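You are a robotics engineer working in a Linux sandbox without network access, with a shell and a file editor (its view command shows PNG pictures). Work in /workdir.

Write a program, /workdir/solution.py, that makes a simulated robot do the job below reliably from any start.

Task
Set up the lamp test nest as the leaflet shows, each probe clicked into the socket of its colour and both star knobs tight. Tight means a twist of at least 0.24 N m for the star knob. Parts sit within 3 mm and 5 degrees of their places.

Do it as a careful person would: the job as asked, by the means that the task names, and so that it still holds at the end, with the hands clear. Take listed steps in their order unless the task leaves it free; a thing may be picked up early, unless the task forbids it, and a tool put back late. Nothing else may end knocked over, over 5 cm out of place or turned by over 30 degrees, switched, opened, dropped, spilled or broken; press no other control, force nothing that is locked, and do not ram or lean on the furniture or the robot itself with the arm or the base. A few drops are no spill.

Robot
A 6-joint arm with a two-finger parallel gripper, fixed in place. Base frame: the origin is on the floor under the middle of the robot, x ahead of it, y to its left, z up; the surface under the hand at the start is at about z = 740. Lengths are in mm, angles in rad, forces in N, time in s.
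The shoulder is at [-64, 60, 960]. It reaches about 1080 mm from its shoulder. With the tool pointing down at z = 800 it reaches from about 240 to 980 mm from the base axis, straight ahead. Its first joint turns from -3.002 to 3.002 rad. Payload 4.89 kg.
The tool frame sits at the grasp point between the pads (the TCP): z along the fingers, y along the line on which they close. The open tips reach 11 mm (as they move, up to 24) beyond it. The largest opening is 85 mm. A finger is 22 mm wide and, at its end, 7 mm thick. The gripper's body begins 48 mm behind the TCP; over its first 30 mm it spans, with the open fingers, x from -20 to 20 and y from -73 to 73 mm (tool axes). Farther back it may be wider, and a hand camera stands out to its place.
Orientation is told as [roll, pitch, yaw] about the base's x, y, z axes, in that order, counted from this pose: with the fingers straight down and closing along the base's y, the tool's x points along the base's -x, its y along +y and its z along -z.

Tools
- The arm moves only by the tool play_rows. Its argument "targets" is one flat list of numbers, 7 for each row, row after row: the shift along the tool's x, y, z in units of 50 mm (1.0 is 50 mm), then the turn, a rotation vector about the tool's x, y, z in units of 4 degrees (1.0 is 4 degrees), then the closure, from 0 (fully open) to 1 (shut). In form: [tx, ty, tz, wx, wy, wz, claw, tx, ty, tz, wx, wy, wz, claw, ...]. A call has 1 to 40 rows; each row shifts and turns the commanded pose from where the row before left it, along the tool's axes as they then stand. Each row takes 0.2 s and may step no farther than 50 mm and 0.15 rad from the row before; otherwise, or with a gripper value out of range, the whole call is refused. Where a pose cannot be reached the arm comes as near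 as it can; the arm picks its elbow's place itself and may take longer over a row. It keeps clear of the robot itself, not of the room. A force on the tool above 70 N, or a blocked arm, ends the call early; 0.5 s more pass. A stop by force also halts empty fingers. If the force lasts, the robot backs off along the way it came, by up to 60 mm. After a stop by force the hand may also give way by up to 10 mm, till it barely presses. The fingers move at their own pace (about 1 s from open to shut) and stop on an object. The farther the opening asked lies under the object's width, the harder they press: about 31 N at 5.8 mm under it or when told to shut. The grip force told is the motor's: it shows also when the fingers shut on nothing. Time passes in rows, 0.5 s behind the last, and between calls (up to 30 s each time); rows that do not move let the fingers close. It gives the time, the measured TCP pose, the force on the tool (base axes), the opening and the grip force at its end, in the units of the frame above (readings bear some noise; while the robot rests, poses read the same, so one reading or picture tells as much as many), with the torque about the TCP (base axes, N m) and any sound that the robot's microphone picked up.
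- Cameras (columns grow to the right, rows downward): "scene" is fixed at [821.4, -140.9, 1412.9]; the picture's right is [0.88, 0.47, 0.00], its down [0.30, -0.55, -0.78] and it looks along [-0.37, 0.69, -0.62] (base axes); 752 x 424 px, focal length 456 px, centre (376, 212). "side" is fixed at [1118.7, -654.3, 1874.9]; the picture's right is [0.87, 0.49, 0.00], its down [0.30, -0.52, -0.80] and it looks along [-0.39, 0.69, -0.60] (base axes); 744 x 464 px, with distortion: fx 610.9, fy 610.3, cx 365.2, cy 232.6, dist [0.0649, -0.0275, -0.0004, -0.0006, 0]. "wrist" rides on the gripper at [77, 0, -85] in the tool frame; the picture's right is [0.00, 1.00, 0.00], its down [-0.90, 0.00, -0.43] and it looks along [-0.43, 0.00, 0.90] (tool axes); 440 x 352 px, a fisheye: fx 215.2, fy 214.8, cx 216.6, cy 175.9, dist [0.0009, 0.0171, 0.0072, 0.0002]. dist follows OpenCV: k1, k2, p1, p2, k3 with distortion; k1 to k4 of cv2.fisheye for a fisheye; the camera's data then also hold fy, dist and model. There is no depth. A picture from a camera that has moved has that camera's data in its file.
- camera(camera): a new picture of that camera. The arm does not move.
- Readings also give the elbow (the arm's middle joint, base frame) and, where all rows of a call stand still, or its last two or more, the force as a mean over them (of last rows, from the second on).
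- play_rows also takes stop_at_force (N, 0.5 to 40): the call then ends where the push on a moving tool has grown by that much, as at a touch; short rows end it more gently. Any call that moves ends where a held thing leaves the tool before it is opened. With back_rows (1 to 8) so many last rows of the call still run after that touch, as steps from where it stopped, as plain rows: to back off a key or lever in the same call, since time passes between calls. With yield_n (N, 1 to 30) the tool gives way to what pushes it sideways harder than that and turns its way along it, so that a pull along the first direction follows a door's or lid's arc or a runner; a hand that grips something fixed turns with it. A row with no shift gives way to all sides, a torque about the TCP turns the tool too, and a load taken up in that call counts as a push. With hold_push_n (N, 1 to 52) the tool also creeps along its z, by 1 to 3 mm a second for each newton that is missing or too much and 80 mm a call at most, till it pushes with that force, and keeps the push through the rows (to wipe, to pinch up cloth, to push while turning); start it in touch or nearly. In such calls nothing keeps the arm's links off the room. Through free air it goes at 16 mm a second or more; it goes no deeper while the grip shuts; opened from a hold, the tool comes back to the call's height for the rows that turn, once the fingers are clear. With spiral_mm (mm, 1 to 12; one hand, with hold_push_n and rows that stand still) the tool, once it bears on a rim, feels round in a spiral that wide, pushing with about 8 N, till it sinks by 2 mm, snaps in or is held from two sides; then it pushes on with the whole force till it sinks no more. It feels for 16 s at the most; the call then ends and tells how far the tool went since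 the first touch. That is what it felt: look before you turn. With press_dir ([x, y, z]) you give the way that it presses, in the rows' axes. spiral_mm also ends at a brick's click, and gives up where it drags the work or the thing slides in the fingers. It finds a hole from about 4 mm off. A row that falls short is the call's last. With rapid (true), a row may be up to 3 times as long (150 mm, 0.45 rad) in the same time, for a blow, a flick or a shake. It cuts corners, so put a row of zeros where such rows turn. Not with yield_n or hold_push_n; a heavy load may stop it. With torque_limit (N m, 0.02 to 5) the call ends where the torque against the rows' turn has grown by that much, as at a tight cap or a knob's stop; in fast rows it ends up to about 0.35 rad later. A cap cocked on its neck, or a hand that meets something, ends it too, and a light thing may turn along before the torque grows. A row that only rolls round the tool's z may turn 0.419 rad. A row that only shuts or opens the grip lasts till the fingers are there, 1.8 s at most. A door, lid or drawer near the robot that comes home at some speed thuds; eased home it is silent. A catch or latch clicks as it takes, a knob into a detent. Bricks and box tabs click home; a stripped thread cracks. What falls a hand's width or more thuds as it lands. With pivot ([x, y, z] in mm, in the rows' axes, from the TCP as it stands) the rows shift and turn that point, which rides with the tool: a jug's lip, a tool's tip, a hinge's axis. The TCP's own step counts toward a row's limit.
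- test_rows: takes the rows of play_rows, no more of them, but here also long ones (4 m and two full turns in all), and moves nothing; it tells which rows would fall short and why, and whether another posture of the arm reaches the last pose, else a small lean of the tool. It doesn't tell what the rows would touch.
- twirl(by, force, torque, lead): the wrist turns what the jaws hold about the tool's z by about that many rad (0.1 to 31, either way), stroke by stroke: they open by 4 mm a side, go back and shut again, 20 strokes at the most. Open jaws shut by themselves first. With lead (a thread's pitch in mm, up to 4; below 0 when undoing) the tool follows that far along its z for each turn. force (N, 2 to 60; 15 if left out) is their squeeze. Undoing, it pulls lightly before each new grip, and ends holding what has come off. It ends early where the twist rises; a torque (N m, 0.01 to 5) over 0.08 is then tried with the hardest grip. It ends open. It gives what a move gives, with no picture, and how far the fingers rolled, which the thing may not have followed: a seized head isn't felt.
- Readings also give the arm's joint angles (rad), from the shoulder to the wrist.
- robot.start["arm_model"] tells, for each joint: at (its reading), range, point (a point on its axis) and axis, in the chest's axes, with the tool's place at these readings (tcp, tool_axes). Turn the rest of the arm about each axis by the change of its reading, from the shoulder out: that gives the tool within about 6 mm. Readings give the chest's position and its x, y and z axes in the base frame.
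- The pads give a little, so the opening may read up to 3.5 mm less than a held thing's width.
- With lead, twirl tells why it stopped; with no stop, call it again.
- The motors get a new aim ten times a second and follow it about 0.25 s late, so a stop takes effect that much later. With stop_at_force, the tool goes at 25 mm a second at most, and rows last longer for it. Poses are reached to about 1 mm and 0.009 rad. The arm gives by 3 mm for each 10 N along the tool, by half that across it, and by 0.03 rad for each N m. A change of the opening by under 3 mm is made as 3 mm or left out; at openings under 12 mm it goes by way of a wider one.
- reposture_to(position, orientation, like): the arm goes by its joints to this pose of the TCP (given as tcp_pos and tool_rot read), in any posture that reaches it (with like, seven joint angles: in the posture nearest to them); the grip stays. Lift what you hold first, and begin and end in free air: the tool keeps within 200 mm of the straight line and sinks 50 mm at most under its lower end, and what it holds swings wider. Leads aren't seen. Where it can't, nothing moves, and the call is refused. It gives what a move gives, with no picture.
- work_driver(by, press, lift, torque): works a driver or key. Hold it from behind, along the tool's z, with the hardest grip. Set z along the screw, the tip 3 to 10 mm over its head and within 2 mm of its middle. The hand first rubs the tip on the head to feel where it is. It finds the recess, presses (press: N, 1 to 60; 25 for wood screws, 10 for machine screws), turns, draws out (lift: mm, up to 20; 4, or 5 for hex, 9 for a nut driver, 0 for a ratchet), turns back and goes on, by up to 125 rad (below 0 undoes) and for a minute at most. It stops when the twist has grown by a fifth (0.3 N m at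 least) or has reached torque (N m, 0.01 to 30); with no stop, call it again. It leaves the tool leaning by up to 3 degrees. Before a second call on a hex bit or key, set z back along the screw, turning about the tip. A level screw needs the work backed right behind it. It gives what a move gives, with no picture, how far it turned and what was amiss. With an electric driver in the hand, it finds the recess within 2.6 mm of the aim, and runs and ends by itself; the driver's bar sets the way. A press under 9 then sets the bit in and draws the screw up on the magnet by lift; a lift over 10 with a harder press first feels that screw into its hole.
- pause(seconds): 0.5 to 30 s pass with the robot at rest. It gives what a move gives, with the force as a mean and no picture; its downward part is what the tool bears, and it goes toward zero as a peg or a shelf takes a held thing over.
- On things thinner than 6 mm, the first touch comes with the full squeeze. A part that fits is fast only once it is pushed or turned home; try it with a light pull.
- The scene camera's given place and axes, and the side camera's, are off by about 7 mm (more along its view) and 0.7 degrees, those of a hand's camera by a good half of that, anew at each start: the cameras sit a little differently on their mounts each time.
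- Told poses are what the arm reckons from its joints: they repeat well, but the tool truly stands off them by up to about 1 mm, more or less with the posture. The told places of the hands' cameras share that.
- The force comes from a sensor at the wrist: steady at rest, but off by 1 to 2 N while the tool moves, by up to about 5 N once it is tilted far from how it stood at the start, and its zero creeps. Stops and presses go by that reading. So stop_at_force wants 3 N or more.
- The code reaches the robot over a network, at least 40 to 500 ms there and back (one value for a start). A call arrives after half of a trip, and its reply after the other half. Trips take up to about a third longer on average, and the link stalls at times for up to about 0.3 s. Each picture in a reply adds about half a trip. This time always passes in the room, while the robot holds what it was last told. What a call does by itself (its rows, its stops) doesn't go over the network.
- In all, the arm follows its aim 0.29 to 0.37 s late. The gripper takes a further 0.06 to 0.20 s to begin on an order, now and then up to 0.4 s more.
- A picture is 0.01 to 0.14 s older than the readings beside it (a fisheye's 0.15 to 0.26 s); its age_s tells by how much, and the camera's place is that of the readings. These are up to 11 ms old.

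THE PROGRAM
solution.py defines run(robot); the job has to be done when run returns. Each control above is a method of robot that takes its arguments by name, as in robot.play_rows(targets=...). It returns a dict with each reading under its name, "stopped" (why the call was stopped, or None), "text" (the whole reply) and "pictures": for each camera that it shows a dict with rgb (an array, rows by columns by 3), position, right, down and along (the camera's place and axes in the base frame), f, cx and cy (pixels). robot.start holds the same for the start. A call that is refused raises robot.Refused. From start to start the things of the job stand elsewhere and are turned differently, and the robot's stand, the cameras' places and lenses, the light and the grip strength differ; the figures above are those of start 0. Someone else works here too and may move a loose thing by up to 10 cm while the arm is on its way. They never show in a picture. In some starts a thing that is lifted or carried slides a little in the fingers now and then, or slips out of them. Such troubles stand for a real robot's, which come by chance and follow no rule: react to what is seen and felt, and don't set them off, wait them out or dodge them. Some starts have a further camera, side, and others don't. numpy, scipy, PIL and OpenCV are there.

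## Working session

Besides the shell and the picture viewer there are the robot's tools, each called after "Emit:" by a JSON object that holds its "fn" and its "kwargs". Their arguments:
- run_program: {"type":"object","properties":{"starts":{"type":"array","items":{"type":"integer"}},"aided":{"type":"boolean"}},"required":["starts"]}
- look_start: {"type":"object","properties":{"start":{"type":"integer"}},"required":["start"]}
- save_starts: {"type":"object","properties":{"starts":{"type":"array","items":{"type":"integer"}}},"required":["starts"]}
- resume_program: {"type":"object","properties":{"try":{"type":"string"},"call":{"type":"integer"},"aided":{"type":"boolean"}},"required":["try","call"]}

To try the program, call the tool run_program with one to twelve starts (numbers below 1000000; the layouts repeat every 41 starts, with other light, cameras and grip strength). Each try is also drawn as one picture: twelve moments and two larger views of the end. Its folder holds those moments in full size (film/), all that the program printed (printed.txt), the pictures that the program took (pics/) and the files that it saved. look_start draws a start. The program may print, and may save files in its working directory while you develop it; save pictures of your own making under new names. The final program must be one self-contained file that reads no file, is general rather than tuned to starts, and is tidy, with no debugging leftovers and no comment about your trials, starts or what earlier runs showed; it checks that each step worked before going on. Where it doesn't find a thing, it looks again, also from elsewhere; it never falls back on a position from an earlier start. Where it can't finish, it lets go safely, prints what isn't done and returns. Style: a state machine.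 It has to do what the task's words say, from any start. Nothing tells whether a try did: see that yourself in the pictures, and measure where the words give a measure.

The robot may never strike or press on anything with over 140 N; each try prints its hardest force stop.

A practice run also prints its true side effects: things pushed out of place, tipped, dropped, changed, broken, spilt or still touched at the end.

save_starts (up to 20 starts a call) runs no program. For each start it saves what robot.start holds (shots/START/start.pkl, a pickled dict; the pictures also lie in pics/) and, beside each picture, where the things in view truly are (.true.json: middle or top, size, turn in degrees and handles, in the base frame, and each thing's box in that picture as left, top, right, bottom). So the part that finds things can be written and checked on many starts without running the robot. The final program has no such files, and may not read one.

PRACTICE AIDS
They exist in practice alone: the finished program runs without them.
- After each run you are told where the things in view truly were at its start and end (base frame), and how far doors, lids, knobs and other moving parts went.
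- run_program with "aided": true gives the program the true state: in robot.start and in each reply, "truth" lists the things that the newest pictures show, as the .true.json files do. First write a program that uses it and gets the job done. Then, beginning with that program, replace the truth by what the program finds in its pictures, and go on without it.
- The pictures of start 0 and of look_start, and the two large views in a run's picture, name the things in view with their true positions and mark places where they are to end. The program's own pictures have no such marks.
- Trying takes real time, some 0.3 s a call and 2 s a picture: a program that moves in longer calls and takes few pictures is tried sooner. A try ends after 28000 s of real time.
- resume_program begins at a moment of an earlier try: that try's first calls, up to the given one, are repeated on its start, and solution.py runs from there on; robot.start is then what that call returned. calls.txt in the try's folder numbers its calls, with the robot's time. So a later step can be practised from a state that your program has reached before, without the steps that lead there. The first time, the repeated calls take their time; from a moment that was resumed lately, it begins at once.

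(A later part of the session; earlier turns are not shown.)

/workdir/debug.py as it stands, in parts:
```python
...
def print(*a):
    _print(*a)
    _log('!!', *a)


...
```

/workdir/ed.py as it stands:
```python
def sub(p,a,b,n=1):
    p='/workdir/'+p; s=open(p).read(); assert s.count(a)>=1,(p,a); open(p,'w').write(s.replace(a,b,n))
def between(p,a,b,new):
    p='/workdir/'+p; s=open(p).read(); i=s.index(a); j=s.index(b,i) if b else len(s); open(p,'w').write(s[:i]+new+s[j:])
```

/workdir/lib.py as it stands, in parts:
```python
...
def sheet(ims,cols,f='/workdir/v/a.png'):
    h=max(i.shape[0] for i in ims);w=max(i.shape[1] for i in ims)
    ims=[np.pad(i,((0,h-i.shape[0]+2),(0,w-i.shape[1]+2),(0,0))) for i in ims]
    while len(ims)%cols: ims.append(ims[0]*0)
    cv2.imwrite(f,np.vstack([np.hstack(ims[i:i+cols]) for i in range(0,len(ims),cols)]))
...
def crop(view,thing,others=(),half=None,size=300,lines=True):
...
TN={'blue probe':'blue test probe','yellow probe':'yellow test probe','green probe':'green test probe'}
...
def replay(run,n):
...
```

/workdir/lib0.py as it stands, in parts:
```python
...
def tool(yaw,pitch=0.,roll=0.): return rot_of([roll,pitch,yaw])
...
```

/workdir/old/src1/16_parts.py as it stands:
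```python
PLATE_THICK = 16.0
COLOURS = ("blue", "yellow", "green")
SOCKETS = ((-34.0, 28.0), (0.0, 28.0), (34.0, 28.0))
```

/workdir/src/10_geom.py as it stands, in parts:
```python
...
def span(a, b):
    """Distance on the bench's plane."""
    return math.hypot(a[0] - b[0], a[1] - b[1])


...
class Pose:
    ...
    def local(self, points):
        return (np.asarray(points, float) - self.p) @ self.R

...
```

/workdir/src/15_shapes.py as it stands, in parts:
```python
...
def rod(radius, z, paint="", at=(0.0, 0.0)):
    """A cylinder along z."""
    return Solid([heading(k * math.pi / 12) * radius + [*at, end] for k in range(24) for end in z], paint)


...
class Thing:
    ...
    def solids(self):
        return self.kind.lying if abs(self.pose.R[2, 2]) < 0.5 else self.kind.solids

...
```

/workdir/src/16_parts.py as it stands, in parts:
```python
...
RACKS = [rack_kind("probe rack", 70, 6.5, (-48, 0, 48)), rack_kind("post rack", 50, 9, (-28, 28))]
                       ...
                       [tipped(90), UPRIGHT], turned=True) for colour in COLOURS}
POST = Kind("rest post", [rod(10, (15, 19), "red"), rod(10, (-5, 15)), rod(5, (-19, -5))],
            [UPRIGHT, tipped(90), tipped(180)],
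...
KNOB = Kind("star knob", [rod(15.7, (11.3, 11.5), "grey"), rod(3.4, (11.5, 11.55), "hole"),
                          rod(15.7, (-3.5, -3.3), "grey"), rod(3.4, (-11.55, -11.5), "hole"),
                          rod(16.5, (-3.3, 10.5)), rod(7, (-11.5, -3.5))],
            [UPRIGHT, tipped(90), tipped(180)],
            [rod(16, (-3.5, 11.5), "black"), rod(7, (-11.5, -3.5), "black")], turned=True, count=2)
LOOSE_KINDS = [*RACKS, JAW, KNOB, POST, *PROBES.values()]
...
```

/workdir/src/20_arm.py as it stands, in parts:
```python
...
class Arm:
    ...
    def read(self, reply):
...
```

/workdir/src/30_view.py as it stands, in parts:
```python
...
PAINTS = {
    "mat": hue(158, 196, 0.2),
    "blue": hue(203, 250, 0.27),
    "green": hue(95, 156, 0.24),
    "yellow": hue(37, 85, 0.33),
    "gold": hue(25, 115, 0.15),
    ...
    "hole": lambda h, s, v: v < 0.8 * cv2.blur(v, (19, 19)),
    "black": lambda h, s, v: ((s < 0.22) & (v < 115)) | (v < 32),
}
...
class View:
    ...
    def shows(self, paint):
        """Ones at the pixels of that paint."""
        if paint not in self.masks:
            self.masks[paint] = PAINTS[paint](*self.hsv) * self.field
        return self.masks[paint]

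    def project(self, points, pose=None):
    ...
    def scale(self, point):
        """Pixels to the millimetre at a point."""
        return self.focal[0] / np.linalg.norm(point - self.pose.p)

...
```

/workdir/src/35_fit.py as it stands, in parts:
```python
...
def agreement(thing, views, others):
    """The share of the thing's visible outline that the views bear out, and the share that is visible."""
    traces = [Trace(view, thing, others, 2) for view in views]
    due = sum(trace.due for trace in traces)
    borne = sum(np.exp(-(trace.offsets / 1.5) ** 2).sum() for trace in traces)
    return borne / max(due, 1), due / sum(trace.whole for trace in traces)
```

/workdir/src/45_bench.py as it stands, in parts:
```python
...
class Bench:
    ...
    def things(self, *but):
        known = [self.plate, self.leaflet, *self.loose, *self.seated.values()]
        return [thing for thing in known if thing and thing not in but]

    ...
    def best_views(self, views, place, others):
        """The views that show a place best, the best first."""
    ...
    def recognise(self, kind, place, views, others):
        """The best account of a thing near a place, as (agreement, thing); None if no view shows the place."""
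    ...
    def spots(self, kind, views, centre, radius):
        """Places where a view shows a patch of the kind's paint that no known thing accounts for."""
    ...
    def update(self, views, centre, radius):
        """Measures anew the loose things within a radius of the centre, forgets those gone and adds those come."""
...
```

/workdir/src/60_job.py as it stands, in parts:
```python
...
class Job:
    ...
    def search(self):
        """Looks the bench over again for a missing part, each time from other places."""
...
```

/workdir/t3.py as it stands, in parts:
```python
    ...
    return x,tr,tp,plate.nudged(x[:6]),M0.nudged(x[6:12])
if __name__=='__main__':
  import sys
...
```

```bash
cd /workdir; cat > reg.py <<'E'
from lib import *
import os,sys,time
def survey_case(run):
    L=open('/workdir/runs/%s/log.txt'%run).read()
    import re
    n=int(re.search(r'rated #(\d+)',L).group(1))
    v,b,h=replay(run,n+1); m=Pose(*v.d['mount'])
    vs=[replay(run,i)[0] for i in range(1,n+1)]
    for x in vs: x.pose=x.tool@m
    truth={}
    for x in vs:
        for t in x.truth or []: truth[(t['name'],round(t['centre'][0]/12),round(t['centre'][1]/12))]=t
    b.loose=[]; b.seated={}
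    return b,vs[6:]+vs[:6],list(truth.values())
def err(t,truth):
    c=[x for x in truth if x['name']==TN.get(t.kind.name,t.kind.name)]
    if not c: return 999
    x=min(c,key=lambda x:span(x['centre'],t.pose.p)); p=t.pose.p
    if t.kind in RACKS: p=t.pose([0,0,12.5])
    tilt=math.degrees(math.acos(np.clip(t.pose.R[2,2],-1,1)))
    return np.linalg.norm(p-x['centre'])+abs(tilt-x['tilt'])/10
def one(run):
    b,vs,truth=survey_case(run); t0=time.process_time()
    b.update(vs,b.plate.pose.p,750)
    bad=['%s:%.0f'%(t.kind.name,err(t,truth)) for t in b.loose if err(t,truth)>5]
    miss=[k.name for k in LOOSE_KINDS if sum(t.kind is k for t in b.loose)<k.count]
    return '%s %.0fs bad %s missing %s'%(run,time.process_time()-t0,bad,miss)
RUNS=[os.path.basename(d) for p in ('016','019','020','021') for d in sorted(glob.glob('/workdir/runs/%s_*'%p))]
if __name__=='__main__':
    from multiprocessing import Pool
    with Pool(2) as p:
        for r in p.imap(one,[r for r in RUNS if not sys.argv[1:] or any(a in r for a in sys.argv[1:])]): print(r,flush=True)
E
export OMP_NUM_THREADS=1 OPENBLAS_NUM_THREADS=1; time python3 reg.py 2>&1 | tail -50
```

```text
016_start1 11s bad [] missing []
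016_start19 15s bad ['probe rack:493'] missing ['green probe']
016_start2 12s bad [] missing []
016_start24 16s bad ['probe rack:542'] missing []
016_start27 15s bad ['probe rack:507'] missing []
016_start36 10s bad [] missing []
016_start7 9s bad [] missing []
016_start8 12s bad [] missing []
019_start1029 12s bad [] missing []
019_start1031 15s bad ['probe rack:542', 'post rack:513', 'star knob:16'] missing []
019_start1034 15s bad ['post rack:445'] missing []
019_start1036 15s bad ['probe rack:500'] missing []
019_start1037 16s bad ['post rack:549'] missing []
019_start1038 11s bad [] missing []
019_start1039 13s bad [] missing []
019_start1040 15s bad ['probe rack:574', 'post rack:92'] missing []
019_start1041 14s bad ['post rack:507'] missing []
019_start1042 13s bad ['probe rack:926'] missing []
019_start1043 12s bad [] missing []
019_start24 12s bad [] missing []
020_start1045 9s bad [] missing []
020_start1046 15s bad ['probe rack:544'] missing []
020_start1047 10s bad [] missing []
020_start1048 14s bad ['post rack:426'] missing []
020_start1050 14s bad [] missing []
020_start1051 16s bad [] missing []
020_start1053 12s bad ['post rack:510'] missing []
020_start1054 15s bad ['post rack:531'] missing []
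020_start1055 14s bad ['post rack:500'] missing []
020_start1056 8s bad [] missing []
020_start1057 15s bad ['probe rack:652', 'green probe:14'] missing []
020_start1058 14s bad [] missing []
021_start1025 12s bad [] missing []
021_start1028 14s bad ['probe rack:467', 'post rack:103'] missing []
021_start1059 15s bad ['probe rack:484'] missing []
021_start1060 7s bad [] missing []
021_start1062 13s bad [] missing []
021_start1063 15s bad [] missing ['green probe']
021_start1064 11s bad [] missing []
021_start1065 12s bad [] missing []
real	4m49.768s
user	8m37.671s
sys	0m2.108s
```

```bash
cd /workdir; cat > r2.py <<'E'
from reg import *
def cands(run):
    b,vs,truth=survey_case(run); out=[]
    for kind in RACKS:
        for place in b.spots(kind,vs,b.plate.pose.p,750):
            r=b.recognise(kind,place,vs,b.things())
            if r and r[0]>0.45:
                t=r[1]; bv=b.best_views(vs,place,b.things())
                out.append((run,kind.name,r[0],err(t,truth),agreement(t,bv,b.things()),len(bv),b.plate.pose.local(t.pose.p)[:2],crop(bv[0],t,b.things(),size=150)))
    return out
if __name__=='__main__':
    from multiprocessing import Pool
    with Pool(2) as p: res=sum(p.map(cands,['016_start19','019_start1031','019_start1034','019_start1040','019_start1042','020_start1048','021_start1028','020_start1057']),[])
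    ims=[]
    for run,k,r,e,ag,n,uv,im in res:
        cv2.putText(im,'%s %.2f e%.0f'%(k[:3],r,e),(2,12),0,.42,(0,0,255) if e>5 else (0,255,0),1); cv2.putText(im,'v%.2f n%d %d,%d'%(ag[1],n,*uv),(2,146),0,.4,(255,255,255),1); ims.append(im)
    print(len(ims)); sheet(ims[:70],10)
E
export OMP_NUM_THREADS=1 OPENBLAS_NUM_THREADS=1; time python3 r2.py
```

```text
62
real	0m13.643s
user	0m23.078s
sys	0m0.351s
```

View /workdir/v/a.png

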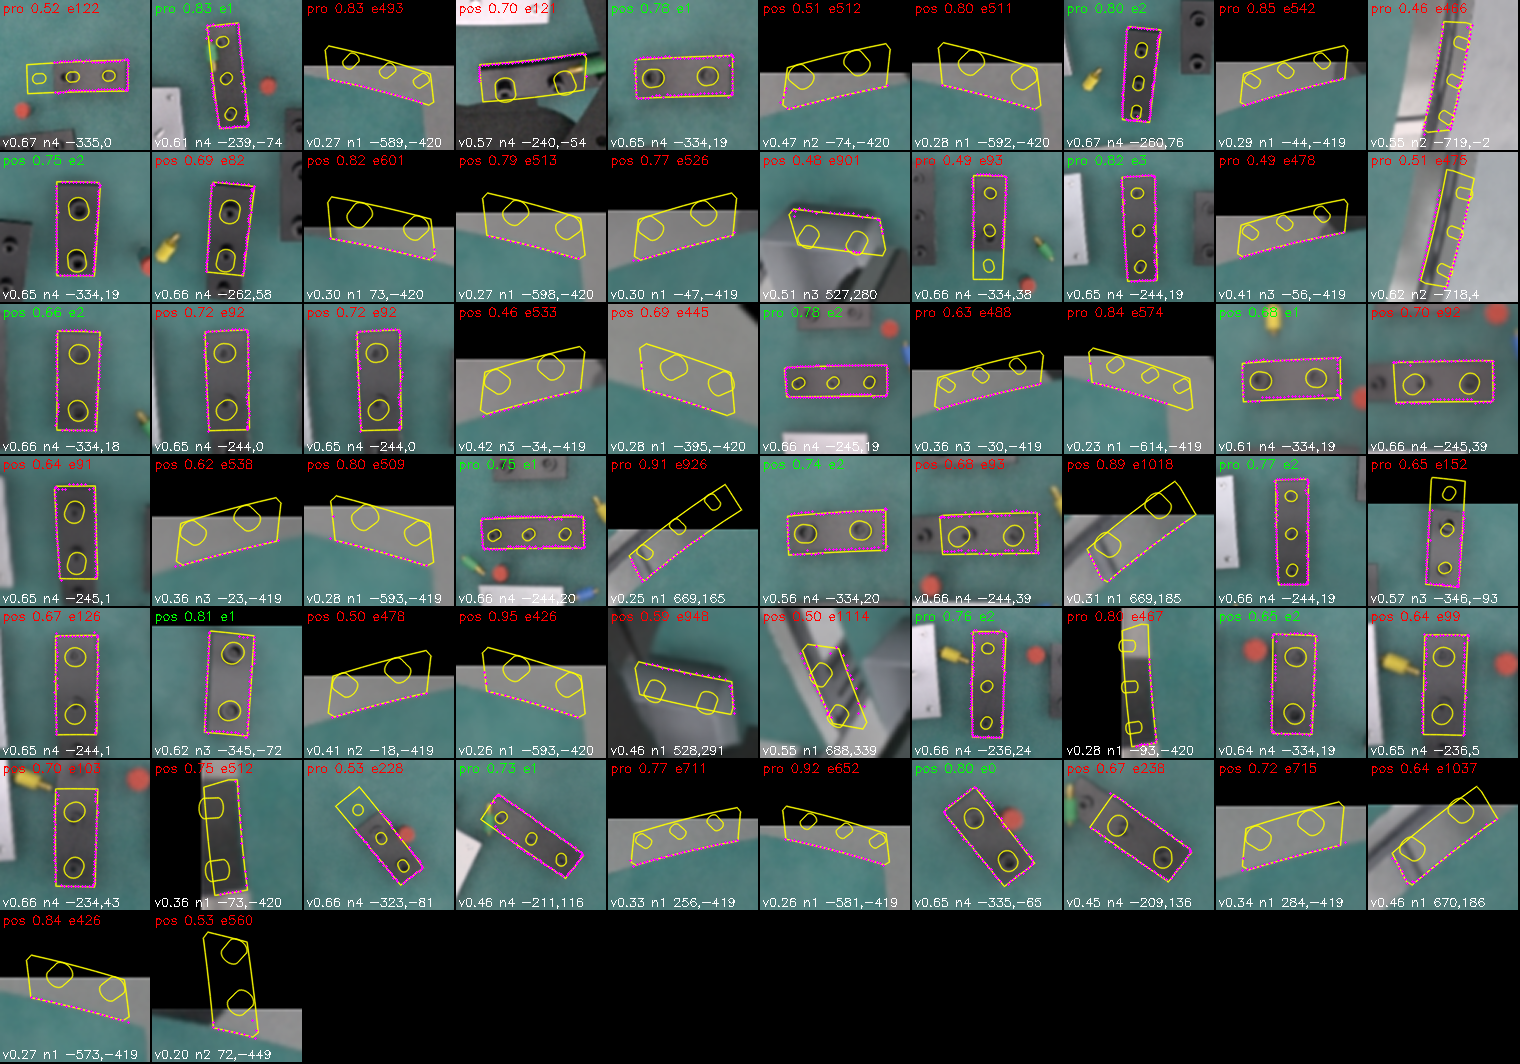

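```bash
cd /workdir; grep -H "sample star\|sample rest" runs/021_*/log.txt | awk '{print $1,$3,$4,$5,$6,substr($7,1,4)}' | sed 's/runs.//; s/.log.txt://' | awk '{k=$1; a[k]=a[k]" | "$3" "$4" "$5" "$6} END{for(k in a) print k,a[k]}' | sort
cat > r3.py <<'E'
from lib import *
import re
ims=[]
for run in sorted(glob.glob('runs/021_*')):
    run=run[5:]; L=open('runs/%s/log.txt'%run).read()
    S=[(int(n)) for n,r in re.findall(r'sample star knob (\d+) (\S+)',L) if abs(float(r))<.3][:6]
    for n in S[:5]:
        v,b,h=replay(run,n); t=min([t for t in b.loose if t.kind is KNOB and abs(t.pose.R[2,2])<.5],key=lambda t:np.linalg.norm(v.project(t.pose.p)[0]-[216,140]))
        ims.append(crop(v,t,size=150,lines=False)); 
        m=np.dstack([v.shows('white'),v.shows('mat'),v.shows('black')]); c=v.project(t.pose.p)[0].astype(int); hf=int(t.kind.radius*v.scale(t.pose.p)*1.3+4)
        ims.append(cv2.resize(np.uint8(m*255)[c[1]-hf:c[1]+hf,c[0]-hf:c[0]+hf],(150,150),interpolation=0))
sheet(ims,10)
E
python3 r3.py
```

```text
021_start1025  | knob 17 -0.0 0.48 | knob 19 -0.0 0.35 | knob 21 -0.0 0.48 | knob 26 0.0 0.48 | knob 28 0.0 0.44 | knob 30 0.0 0.47 | knob 33 -1.0 0.71 | knob 35 -1.0 0.70 | knob 37 -1.0 0.76 | post 42 0.0 0.55 | post 44 0.0 0.56 | post 46 0.0 0.59
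021_start1028  | knob 17 -0.0 0.30 | knob 19 -0.0 0.28 | knob 21 -0.0 0.38 | post 29 -0.0 0.15 | post 31 -0.0 0.15 | post 33 -0.0 0.18
021_start1059  | knob 17 0.0 0.48 | knob 19 0.0 0.32 | knob 21 0.0 0.52 | knob 26 0.0 0.48 | knob 28 0.0 0.31 | knob 30 0.0 0.48 | knob 33 -1.0 0.73 | knob 35 -1.0 0.72 | knob 37 -1.0 0.76 | post 42 -0.0 0.59 | post 44 -0.0 0.64 | post 46 -0.0 0.60 | post 49 -1.0 0.13 | post 51 -1.0 0.09 | post 53 -1.0 0.13
021_start1060  | knob 17 -0.0 0.34 | knob 19 -0.0 0.36 | knob 21 -0.0 0.43 | knob 26 0.0 0.36 | knob 28 0.0 0.31 | knob 30 0.0 0.43 | knob 33 -1.0 0.70 | knob 35 -1.0 0.72 | knob 37 -1.0 0.72 | post 42 -0.0 0.56 | post 44 -0.0 0.52 | post 46 -0.0 0.59
021_start1062  | knob 17 0.0 0.31 | knob 19 0.0 0.25 | knob 21 0.0 0.35 | knob 26 -0.0 0.31 | knob 28 -0.0 0.27 | knob 30 -0.0 0.34 | knob 33 -1.0 0.69 | knob 35 -1.0 0.75 | knob 37 -1.0 0.74
021_start1063  | knob 17 -0.0 0.43 | knob 19 -0.0 0.36 | knob 21 -0.0 0.53 | knob 26 0.0 0.46 | knob 28 0.0 0.38 | knob 30 0.0 0.52 | post 38 -0.0 0.53 | post 40 -0.0 0.63 | post 42 -0.0 0.59
021_start1064  | knob 17 -0.0 0.43 | knob 19 -0.0 0.40 | knob 21 -0.0 0.53 | knob 26 -0.0 0.44 | knob 28 -0.0 0.36 | knob 30 -0.0 0.48 | knob 33 -1.0 0.74 | knob 35 -1.0 0.74 | knob 37 -1.0 0.73 | post 42 -0.0 0.59 | post 44 -0.0 0.67 | post 46 -0.0 0.65
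021_start1065  | knob 17 0.0 0.42 | knob 19 0.0 0.37 | knob 21 0.0 0.48 | knob 26 0.0 0.42 | knob 28 0.0 0.43 | knob 30 0.0 0.47 | knob 33 -1.0 0.72 | knob 35 -1.0 0.74 | knob 37 -1.0 0.78 | post 42 -0.0 0.61 | post 44 -0.0 0.68 | post 46 -0.0 0.64
```

View /workdir/v/a.png

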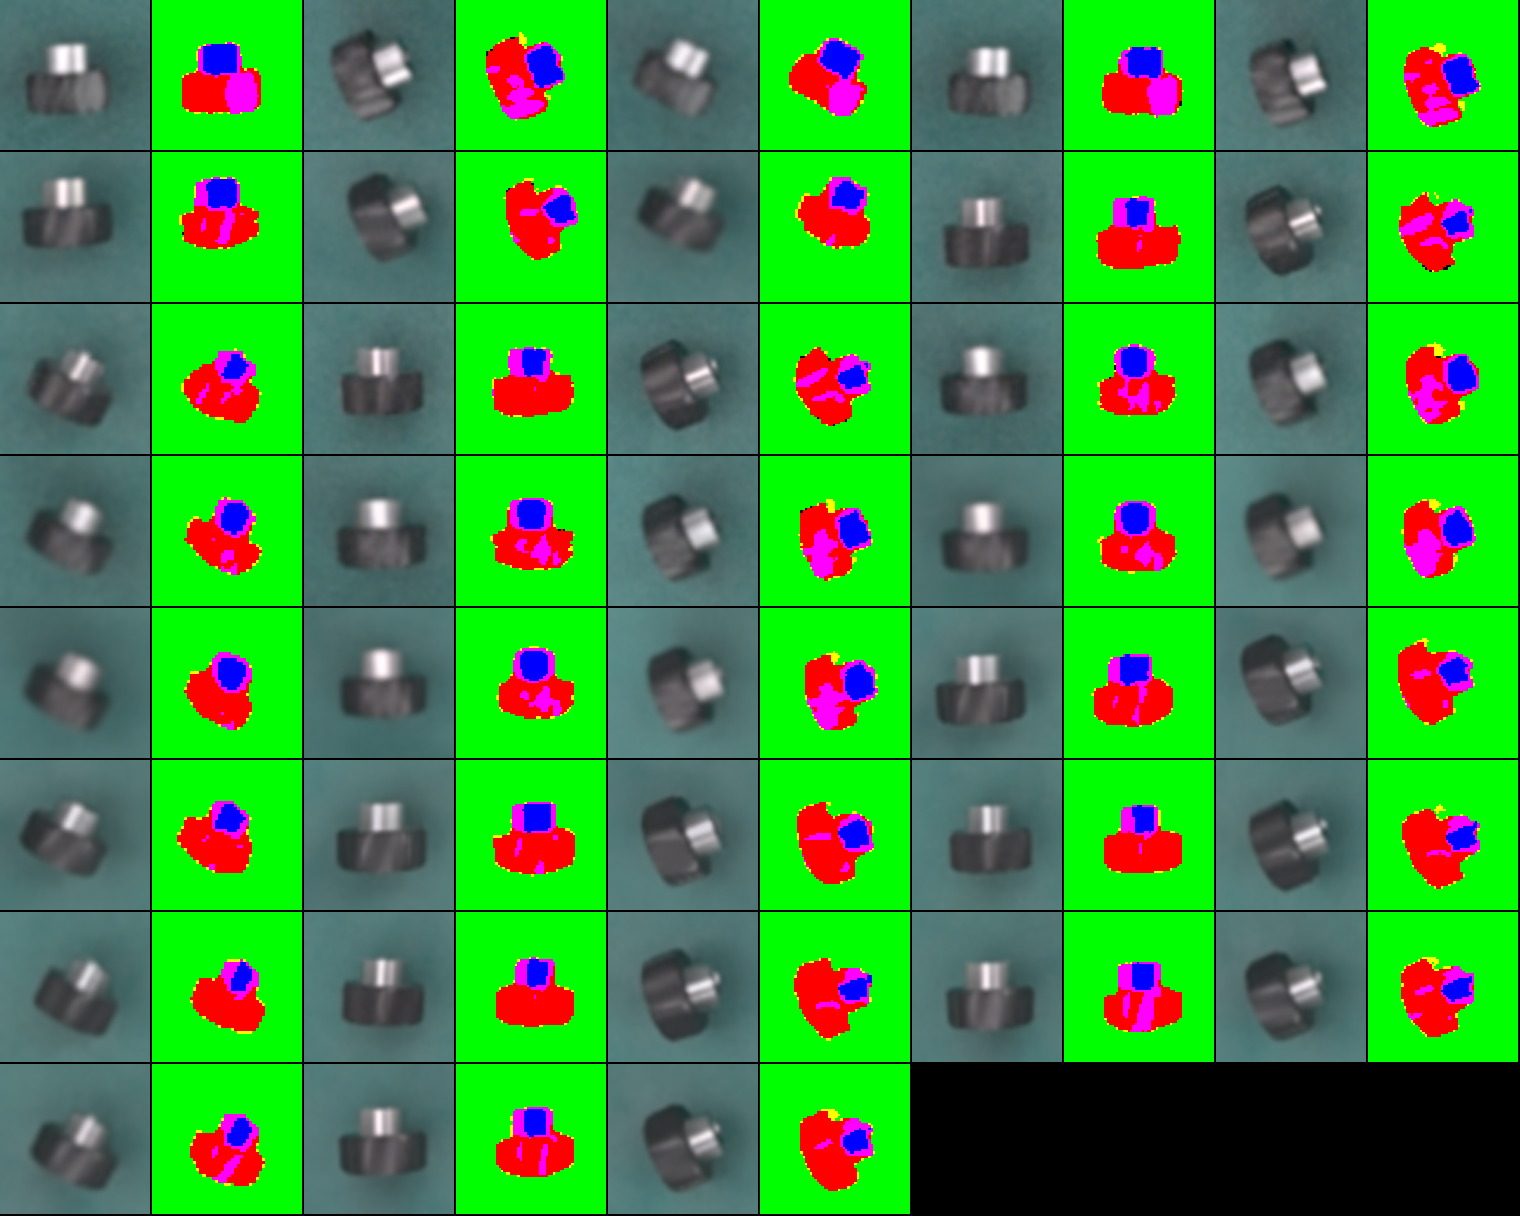

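```bash
cd /workdir; cat > r4.py <<'E'
from reg import *
import re,lib
def cases(kindname,rz):
    out=[]
    for run in [r for r in RUNS if r.startswith('021')]:
        L=open('/workdir/runs/%s/log.txt'%run).read()
        out+=[(run,int(n),kindname) for n,r in re.findall(r'sample %s (\d+) (\S+)'%kindname,L) if abs(float(r)-rz)<.3]
    return out
def setup(c):
    run,n,name=c
    v,b,h=replay(run,n); v0=replay(run,n-1)[0]
    t=min([t for t in b.loose if t.kind.name==name],key=lambda t:np.linalg.norm((v.project(t.pose.p)[0]+v0.project(t.pose.p)[0])/2-[216,140]))
    return b,[v0,v],t
def rate(c):
    b,vs,t=setup(c)
    r=b.recognise(t.kind,t.pose.p,vs,b.things(t))
    x=min([x for x in vs[1].truth if x['name']==TN.get(c[2],c[2])],key=lambda x:span(x['centre'],t.pose.p))
    tilt=math.degrees(math.acos(np.clip(r[1].pose.R[2,2],-1,1)))
    return r[0],span(r[1].pose.p,x['centre']),abs(tilt-x['tilt']),r[1].pose.p[2]-x['centre'][2],x['tilt']
def report(tag,cs):
    from multiprocessing import Pool
    with Pool(2) as p: R=np.array(p.map(rate,cs))
    print(tag,'n',len(R),'rating min/10/50',np.percentile(R[:,0],[0,10,50]),'err 50/max',np.percentile(R[:,1],[50,100]),'tilt err 50/max',np.percentile(R[:,2],[50,100]),'dz',np.percentile(R[:,3],[0,50,100]),'tilts',sorted(set(R[:,4])),flush=True)
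    return R
if __name__=='__main__':
    cs=cases('star knob',0)
    report('now',cs)
    def lying(*s):
        KNOB.lying=list(s); KNOB.paints=list(dict.fromkeys(x.paint for x in KNOB.solids+KNOB.lying if x.paint))
    lying(rod(16,(-3.5,11.5),'black'),rod(5.5,(-11.5,-3.5),'white')); report('white hub',cs)
    PAINTS['black']=lambda h,s,v:((s<.22)&(v<115))|(v<45); report('v45',cs)
    PAINTS['black']=lambda h,s,v:((s<.22)&(v<115))|(v<55); report('v55',cs)
    PAINTS['black']=lambda h,s,v:((s<.22)&(v<115))|(v<.7*cv2.blur(v,(51,51))); report('rel .7',cs)
E
export OMP_NUM_THREADS=1 OPENBLAS_NUM_THREADS=1; time python3 r4.py
```

```text
now n 45 rating min/10/50 [0.26 0.31 0.43] err 50/max [0.73 2.07] tilt err 50/max [ 0.06 90.  ] dz [-5.54 -0.27  1.91] tilts [np.float64(90.0)]
white hub n 45 rating min/10/50 [0.3  0.33 0.43] err 50/max [0.77 2.07] tilt err 50/max [ 0.11 89.96] dz [-5.54 -0.17  1.9 ] tilts [np.float64(90.0)]
v45 n 45 rating min/10/50 [0.46 0.51 0.56] err 50/max [0.81 1.92] tilt err 50/max [0.19 0.57] dz [-1.44 -0.2   1.9 ] tilts [np.float64(90.0)]
v55 n 45 rating min/10/50 [0.52 0.54 0.59] err 50/max [0.82 1.63] tilt err 50/max [0.2  0.59] dz [-1.43 -0.28  1.9 ] tilts [np.float64(90.0)]
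rel .7 n 45 rating min/10/50 [0.51 0.55 0.59] err 50/max [0.82 1.62] tilt err 50/max [0.19 0.57] dz [-1.46 -0.27  1.88] tilts [np.float64(90.0)]
real	0m32.044s
user	0m56.340s
sys	0m0.925s
```

```bash
cd /workdir; cat > r5.py <<'E'
from r4 import *
cs=cases('star knob',0)
def lying(*s):
    KNOB.lying=list(s); KNOB.paints=list(dict.fromkeys(x.paint for x in KNOB.solids+KNOB.lying if x.paint))
PAINTS['black']=lambda h,s,v:((s<.22)&(v<115))|(v<np.clip(.75*cv2.blur(v,(51,51)),32,56))
for r,hub,z0,z1 in ((16,5.5,-3.5,11.5),(15.3,5.5,-3.5,11.5),(15.3,4.5,-3,11),(15.6,3.8,-3.5,11.5),(16.4,4.5,-3,11)):
    lying(rod(r,(z0,z1),'black'),rod(hub,(-11.5,z0),'white')); report(str((r,hub,z0,z1)),cs)
lying(rod(16,(-3.5,11.5),'black'),rod(4.5,(-11.5,-3.5),'white'))
ims=[]
for c in cs[::3]:
    b,vs,t=setup(c); r=b.recognise(t.kind,t.pose.p,vs,b.things(t))
    ims.append(crop(vs[1],r[1],size=240))
for c in cs[1::6]+cs[2::6]:
    b,vs,t=setup(c); r=b.recognise(t.kind,t.pose.p,vs,b.things(t))
    ims.append(crop(vs[1],r[1],size=240))
sheet(ims[5:29],6)
E
export OMP_NUM_THREADS=1 OPENBLAS_NUM_THREADS=1; time python3 r5.py
```

```text
(16, 5.5, -3.5, 11.5) n 45 rating min/10/50 [0.53 0.54 0.59] err 50/max [0.82 1.64] tilt err 50/max [0.2  0.59] dz [-1.44 -0.28  1.9 ] tilts [np.float64(90.0)]
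(15.3, 5.5, -3.5, 11.5) n 45 rating min/10/50 [0.52 0.55 0.61] err 50/max [0.82 1.71] tilt err 50/max [0.17 0.6 ] dz [-1.45 -0.08  1.98] tilts [np.float64(90.0)]
(15.3, 4.5, -3, 11) n 45 rating min/10/50 [0.54 0.6  0.64] err 50/max [1.03 2.06] tilt err 50/max [0.06 0.2 ] dz [-1.3   0.03  2.11] tilts [np.float64(90.0)]
(15.6, 3.8, -3.5, 11.5) n 45 rating min/10/50 [0.49 0.53 0.58] err 50/max [0.89 1.97] tilt err 50/max [0.15 0.68] dz [-1.42 -0.21  1.86] tilts [np.float64(90.0)]
(16.4, 4.5, -3, 11) n 45 rating min/10/50 [0.55 0.57 0.63] err 50/max [0.87 1.66] tilt err 50/max [0.12 0.35] dz [-1.49 -0.08  1.92] tilts [np.float64(90.0)]
real	0m39.214s
user	1m4.657s
sys	0m1.008s
```

View /workdir/v/a.png

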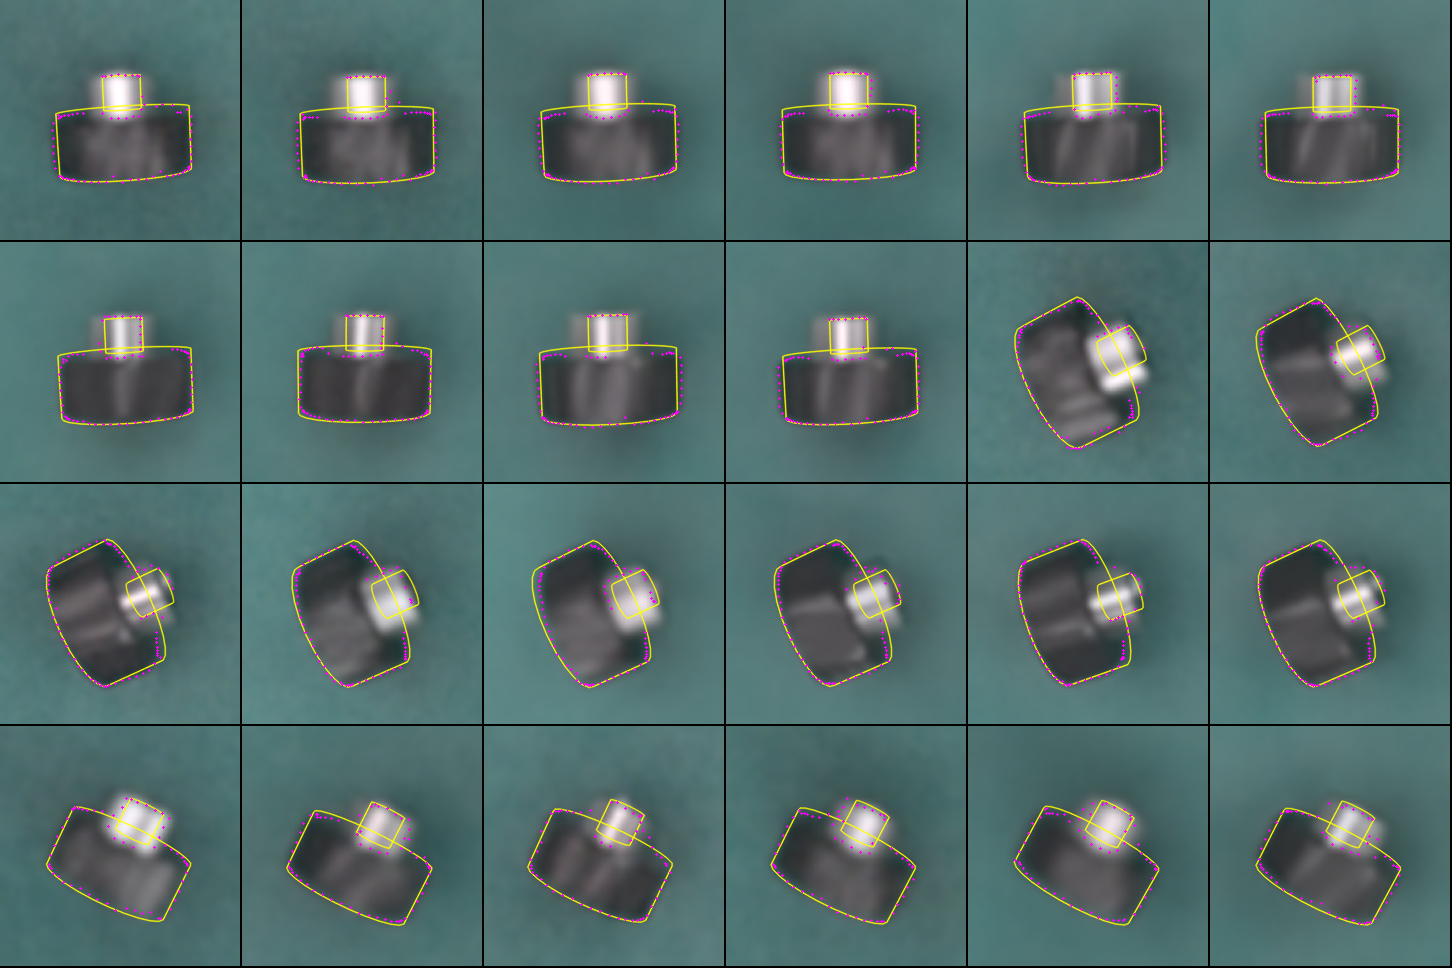

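```bash
cd /workdir; cat > r5.py <<'E'
from r4 import *
cs=cases('star knob',0)
def lying(*s):
    KNOB.lying=list(s); KNOB.paints=list(dict.fromkeys(x.paint for x in KNOB.solids+KNOB.lying if x.paint))
PAINTS['black']=lambda h,s,v:((s<.22)&(v<115))|(v<np.clip(.75*cv2.blur(v,(51,51)),32,56))
for r,hub,z0,z1 in ((16.2,6,-1.7,11.5),(16.2,5.2,-1.7,11.5),(16.2,6.6,-1.7,11.5),(15.8,5.5,-2.2,11.3),(16.2,5.5,-1.2,11.5)):
    lying(rod(r,(z0,z1),'black'),rod(hub,(-11.5,z0),'white')); report(str((r,hub,z0,z1)),cs)
cs=cases('star knob',-1); report('upside down',cs)
for z0 in (-2.5,-1.7):
    KNOB.solids[2]=rod(15.7,(z0,z0+.2),'grey'); KNOB.solids[4]=rod(16.5,(z0+.2,10.5)); KNOB.solids[5]=rod(7,(-11.5,z0)); report('upside down %s'%z0,cs)
E
export OMP_NUM_THREADS=1 OPENBLAS_NUM_THREADS=1; time python3 r5.py
cat > r3.py <<'E'
from r4 import *
ims=[]
for c in cases('rest post',0)[::2]+cases('rest post',-1):
    b,vs,t=setup(c); r=b.recognise(t.kind,t.pose.p,vs,b.things(t))
    x=min([x for x in vs[1].truth if x['name']=='rest post'],key=lambda x:span(x['centre'],t.pose.p))
    print(c,x['tilt'],x['centre']-t.pose.p,x['centre']-r[1].pose.p,round(r[0],2))
    ims.append(crop(vs[1],r[1],size=240))
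sheet(ims,6)
E
python3 r3.py
```

```text
(16.2, 6, -1.7, 11.5) n 45 rating min/10/50 [0.66 0.68 0.71] err 50/max [0.64 1.62] tilt err 50/max [0.06 0.22] dz [-1.42  0.13  2.05] tilts [np.float64(90.0)]
(16.2, 5.2, -1.7, 11.5) n 45 rating min/10/50 [0.64 0.66 0.69] err 50/max [0.63 1.55] tilt err 50/max [0.07 0.25] dz [-1.4   0.04  2.  ] tilts [np.float64(90.0)]
(16.2, 6.6, -1.7, 11.5) n 45 rating min/10/50 [0.66 0.68 0.71] err 50/max [0.65 1.62] tilt err 50/max [0.07 0.23] dz [-1.39  0.06  2.03] tilts [np.float64(90.0)]
(15.8, 5.5, -2.2, 11.3) n 45 rating min/10/50 [0.63 0.66 0.7 ] err 50/max [0.63 1.6 ] tilt err 50/max [0.06 0.27] dz [-1.31  0.09  2.12] tilts [np.float64(90.0)]
(16.2, 5.5, -1.2, 11.5) n 45 rating min/10/50 [0.64 0.66 0.68] err 50/max [0.65 1.71] tilt err 50/max [0.11 0.39] dz [-1.42  0.09  2.11] tilts [np.float64(90.0)]multiprocessing.pool.RemoteTraceback: 
"""
Traceback (most recent call last):
  File "/workdir/r4.py", line 17, in rate
    x=min([x for x in vs[1].truth if x['name']==TN.get(c[2],c[2])],key=lambda x:span(x['centre'],t.pose.p))
ValueError: min() iterable argument is empty
"""

The above exception was the direct cause of the following exception:

Traceback (most recent call last):
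  File "/workdir/r5.py", line 8, in <module>
    cs=cases('star knob',-1); report('upside down',cs)
                              ~~~~~~^^^^^^^^^^^^^^^^^^
  File "/workdir/r4.py", line 22, in report
    with Pool(2) as p: R=np.array(p.map(rate,cs))
                                  ~~~~~^^^^^^^^^
ValueError: min() iterable argument is empty

real	0m34.661s
user	0m57.167s
sys	0m1.198s
Traceback (most recent call last):
  File "/workdir/r3.py", line 5, in <module>
    x=min([x for x in vs[1].truth if x['name']=='rest post'],key=lambda x:span(x['centre'],t.pose.p))
ValueError: min() iterable argument is empty
```

View /workdir/v/a.png

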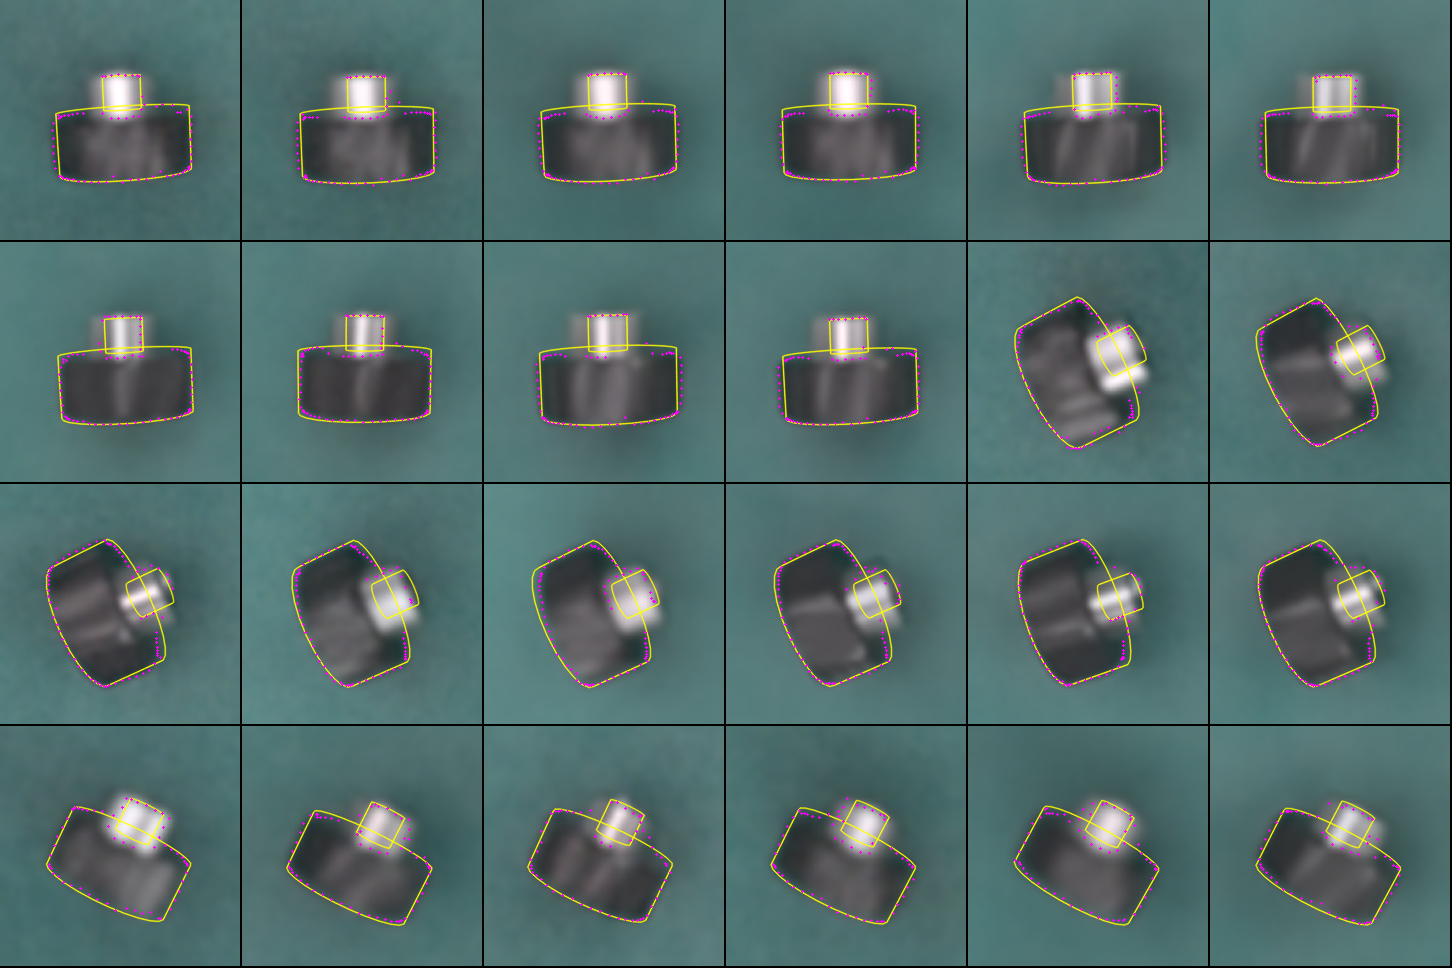

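```bash
cd /workdir; python3 - <<'E'
from ed import *
sub('r4.py',"""    x=min([x for x in vs[1].truth if x['name']==TN.get(c[2],c[2])],key=lambda x:span(x['centre'],t.pose.p))
""","""    x=tru(vs,c[2],t.pose.p)
    if x is None or r is None: return (np.nan,)*5
""")
sub('r4.py',"def rate(c):","""def tru(vs,name,p):
    return min([x for v in vs for x in v.truth if x['name']==TN.get(name,name) and span(x['centre'],p)<45],key=lambda x:span(x['centre'],p),default=None)
def rate(c):""")
sub('r4.py',"    print(tag,'n'","    R=R[~np.isnan(R[:,0])]\n    print(tag,'n'")
sub('src/30_view.py','''((s < 0.22) & (v < 115)) | (v < 32),''','''((s < 0.22) & (v < 115)) | (v < np.clip(0.75 * cv2.blur(v, (51, 51)), 32, 56)),''')
sub('src/16_parts.py','''[rod(16, (-3.5, 11.5), "black"), rod(7, (-11.5, -3.5), "black")]''','''[rod(16.2, (-1.7, 11.5), "black"), rod(6, (-11.5, -1.7), "white")]''')
E
cat > r5.py <<'E'
from r4 import *
cs=cases('star knob',-1); report('upside down',cs)
for z0 in (-2.5,-1.7):
    KNOB.solids[2]=rod(15.7,(z0,z0+.2),'grey'); KNOB.solids[4]=rod(16.5,(z0+.2,10.5)); KNOB.solids[5]=rod(7,(-11.5,z0)); report('upside down %s'%z0,cs)
E
export OMP_NUM_THREADS=1 OPENBLAS_NUM_THREADS=1; time python3 r5.py
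cat > r3.py <<'E'
from r4 import *
ims=[]
for c in cases('rest post',0)[::2]+cases('rest post',-1):
    b,vs,t=setup(c); r=b.recognise(t.kind,t.pose.p,vs,b.things(t))
    x=tru(vs,'rest post',t.pose.p)
    print(c,x and (x['tilt'],x['centre']-t.pose.p,x['centre']-r[1].pose.p),round(r[0],2))
    ims.append(crop(vs[1],r[1],size=240))
sheet(ims,6)
E
python3 r3.py
```

```text
upside down n 9 rating min/10/50 [0.7  0.7  0.74] err 50/max [0.91 1.17] tilt err 50/max [0.02 0.06] dz [0.52 0.75 2.07] tilts [np.float64(180.0)]
upside down -2.5 n 9 rating min/10/50 [0.69 0.71 0.73] err 50/max [1.02 1.23] tilt err 50/max [0.02 0.07] dz [0.72 0.87 2.08] tilts [np.float64(180.0)]
upside down -1.7 n 9 rating min/10/50 [0.68 0.69 0.73] err 50/max [1.09 1.32] tilt err 50/max [0.02 0.09] dz [0.8  1.05 2.16] tilts [np.float64(180.0)]
('021_start1025', 42, 'rest post') None 0.56
('021_start1025', 46, 'rest post') None 0.6
('021_start1028', 31, 'rest post') (180, array([ 14.67,   6.35, -25.08]), array([4.9 , 0.  , 8.29])) 0.16
('021_start1059', 42, 'rest post') None 0.6
('021_start1059', 46, 'rest post') None 0.61
('021_start1060', 44, 'rest post') (90, array([-0.06, -0.04, -2.63]), array([ 1.21, -1.4 , -1.34])) 0.52
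('021_start1063', 38, 'rest post') (90, array([ 2.36, -1.03, -2.22]), array([ 0.39, -0.48, -0.1 ])) 0.54
('021_start1063', 42, 'rest post') (90, array([ 2.36, -1.03, -2.22]), array([0.71, 0.12, 0.06])) 0.6
('021_start1064', 44, 'rest post') (90, array([ 0.34,  0.28, -1.87]), array([ 1.97,  0.12, -0.36])) 0.67
('021_start1065', 42, 'rest post') None 0.62
('021_start1065', 46, 'rest post') None 0.64
('021_start1059', 49, 'rest post') None 0.13
('021_start1059', 51, 'rest post') None 0.09
('021_start1059', 53, 'rest post') None 0.14
real	0m9.706s
user	0m15.873s
sys	0m0.459s
```

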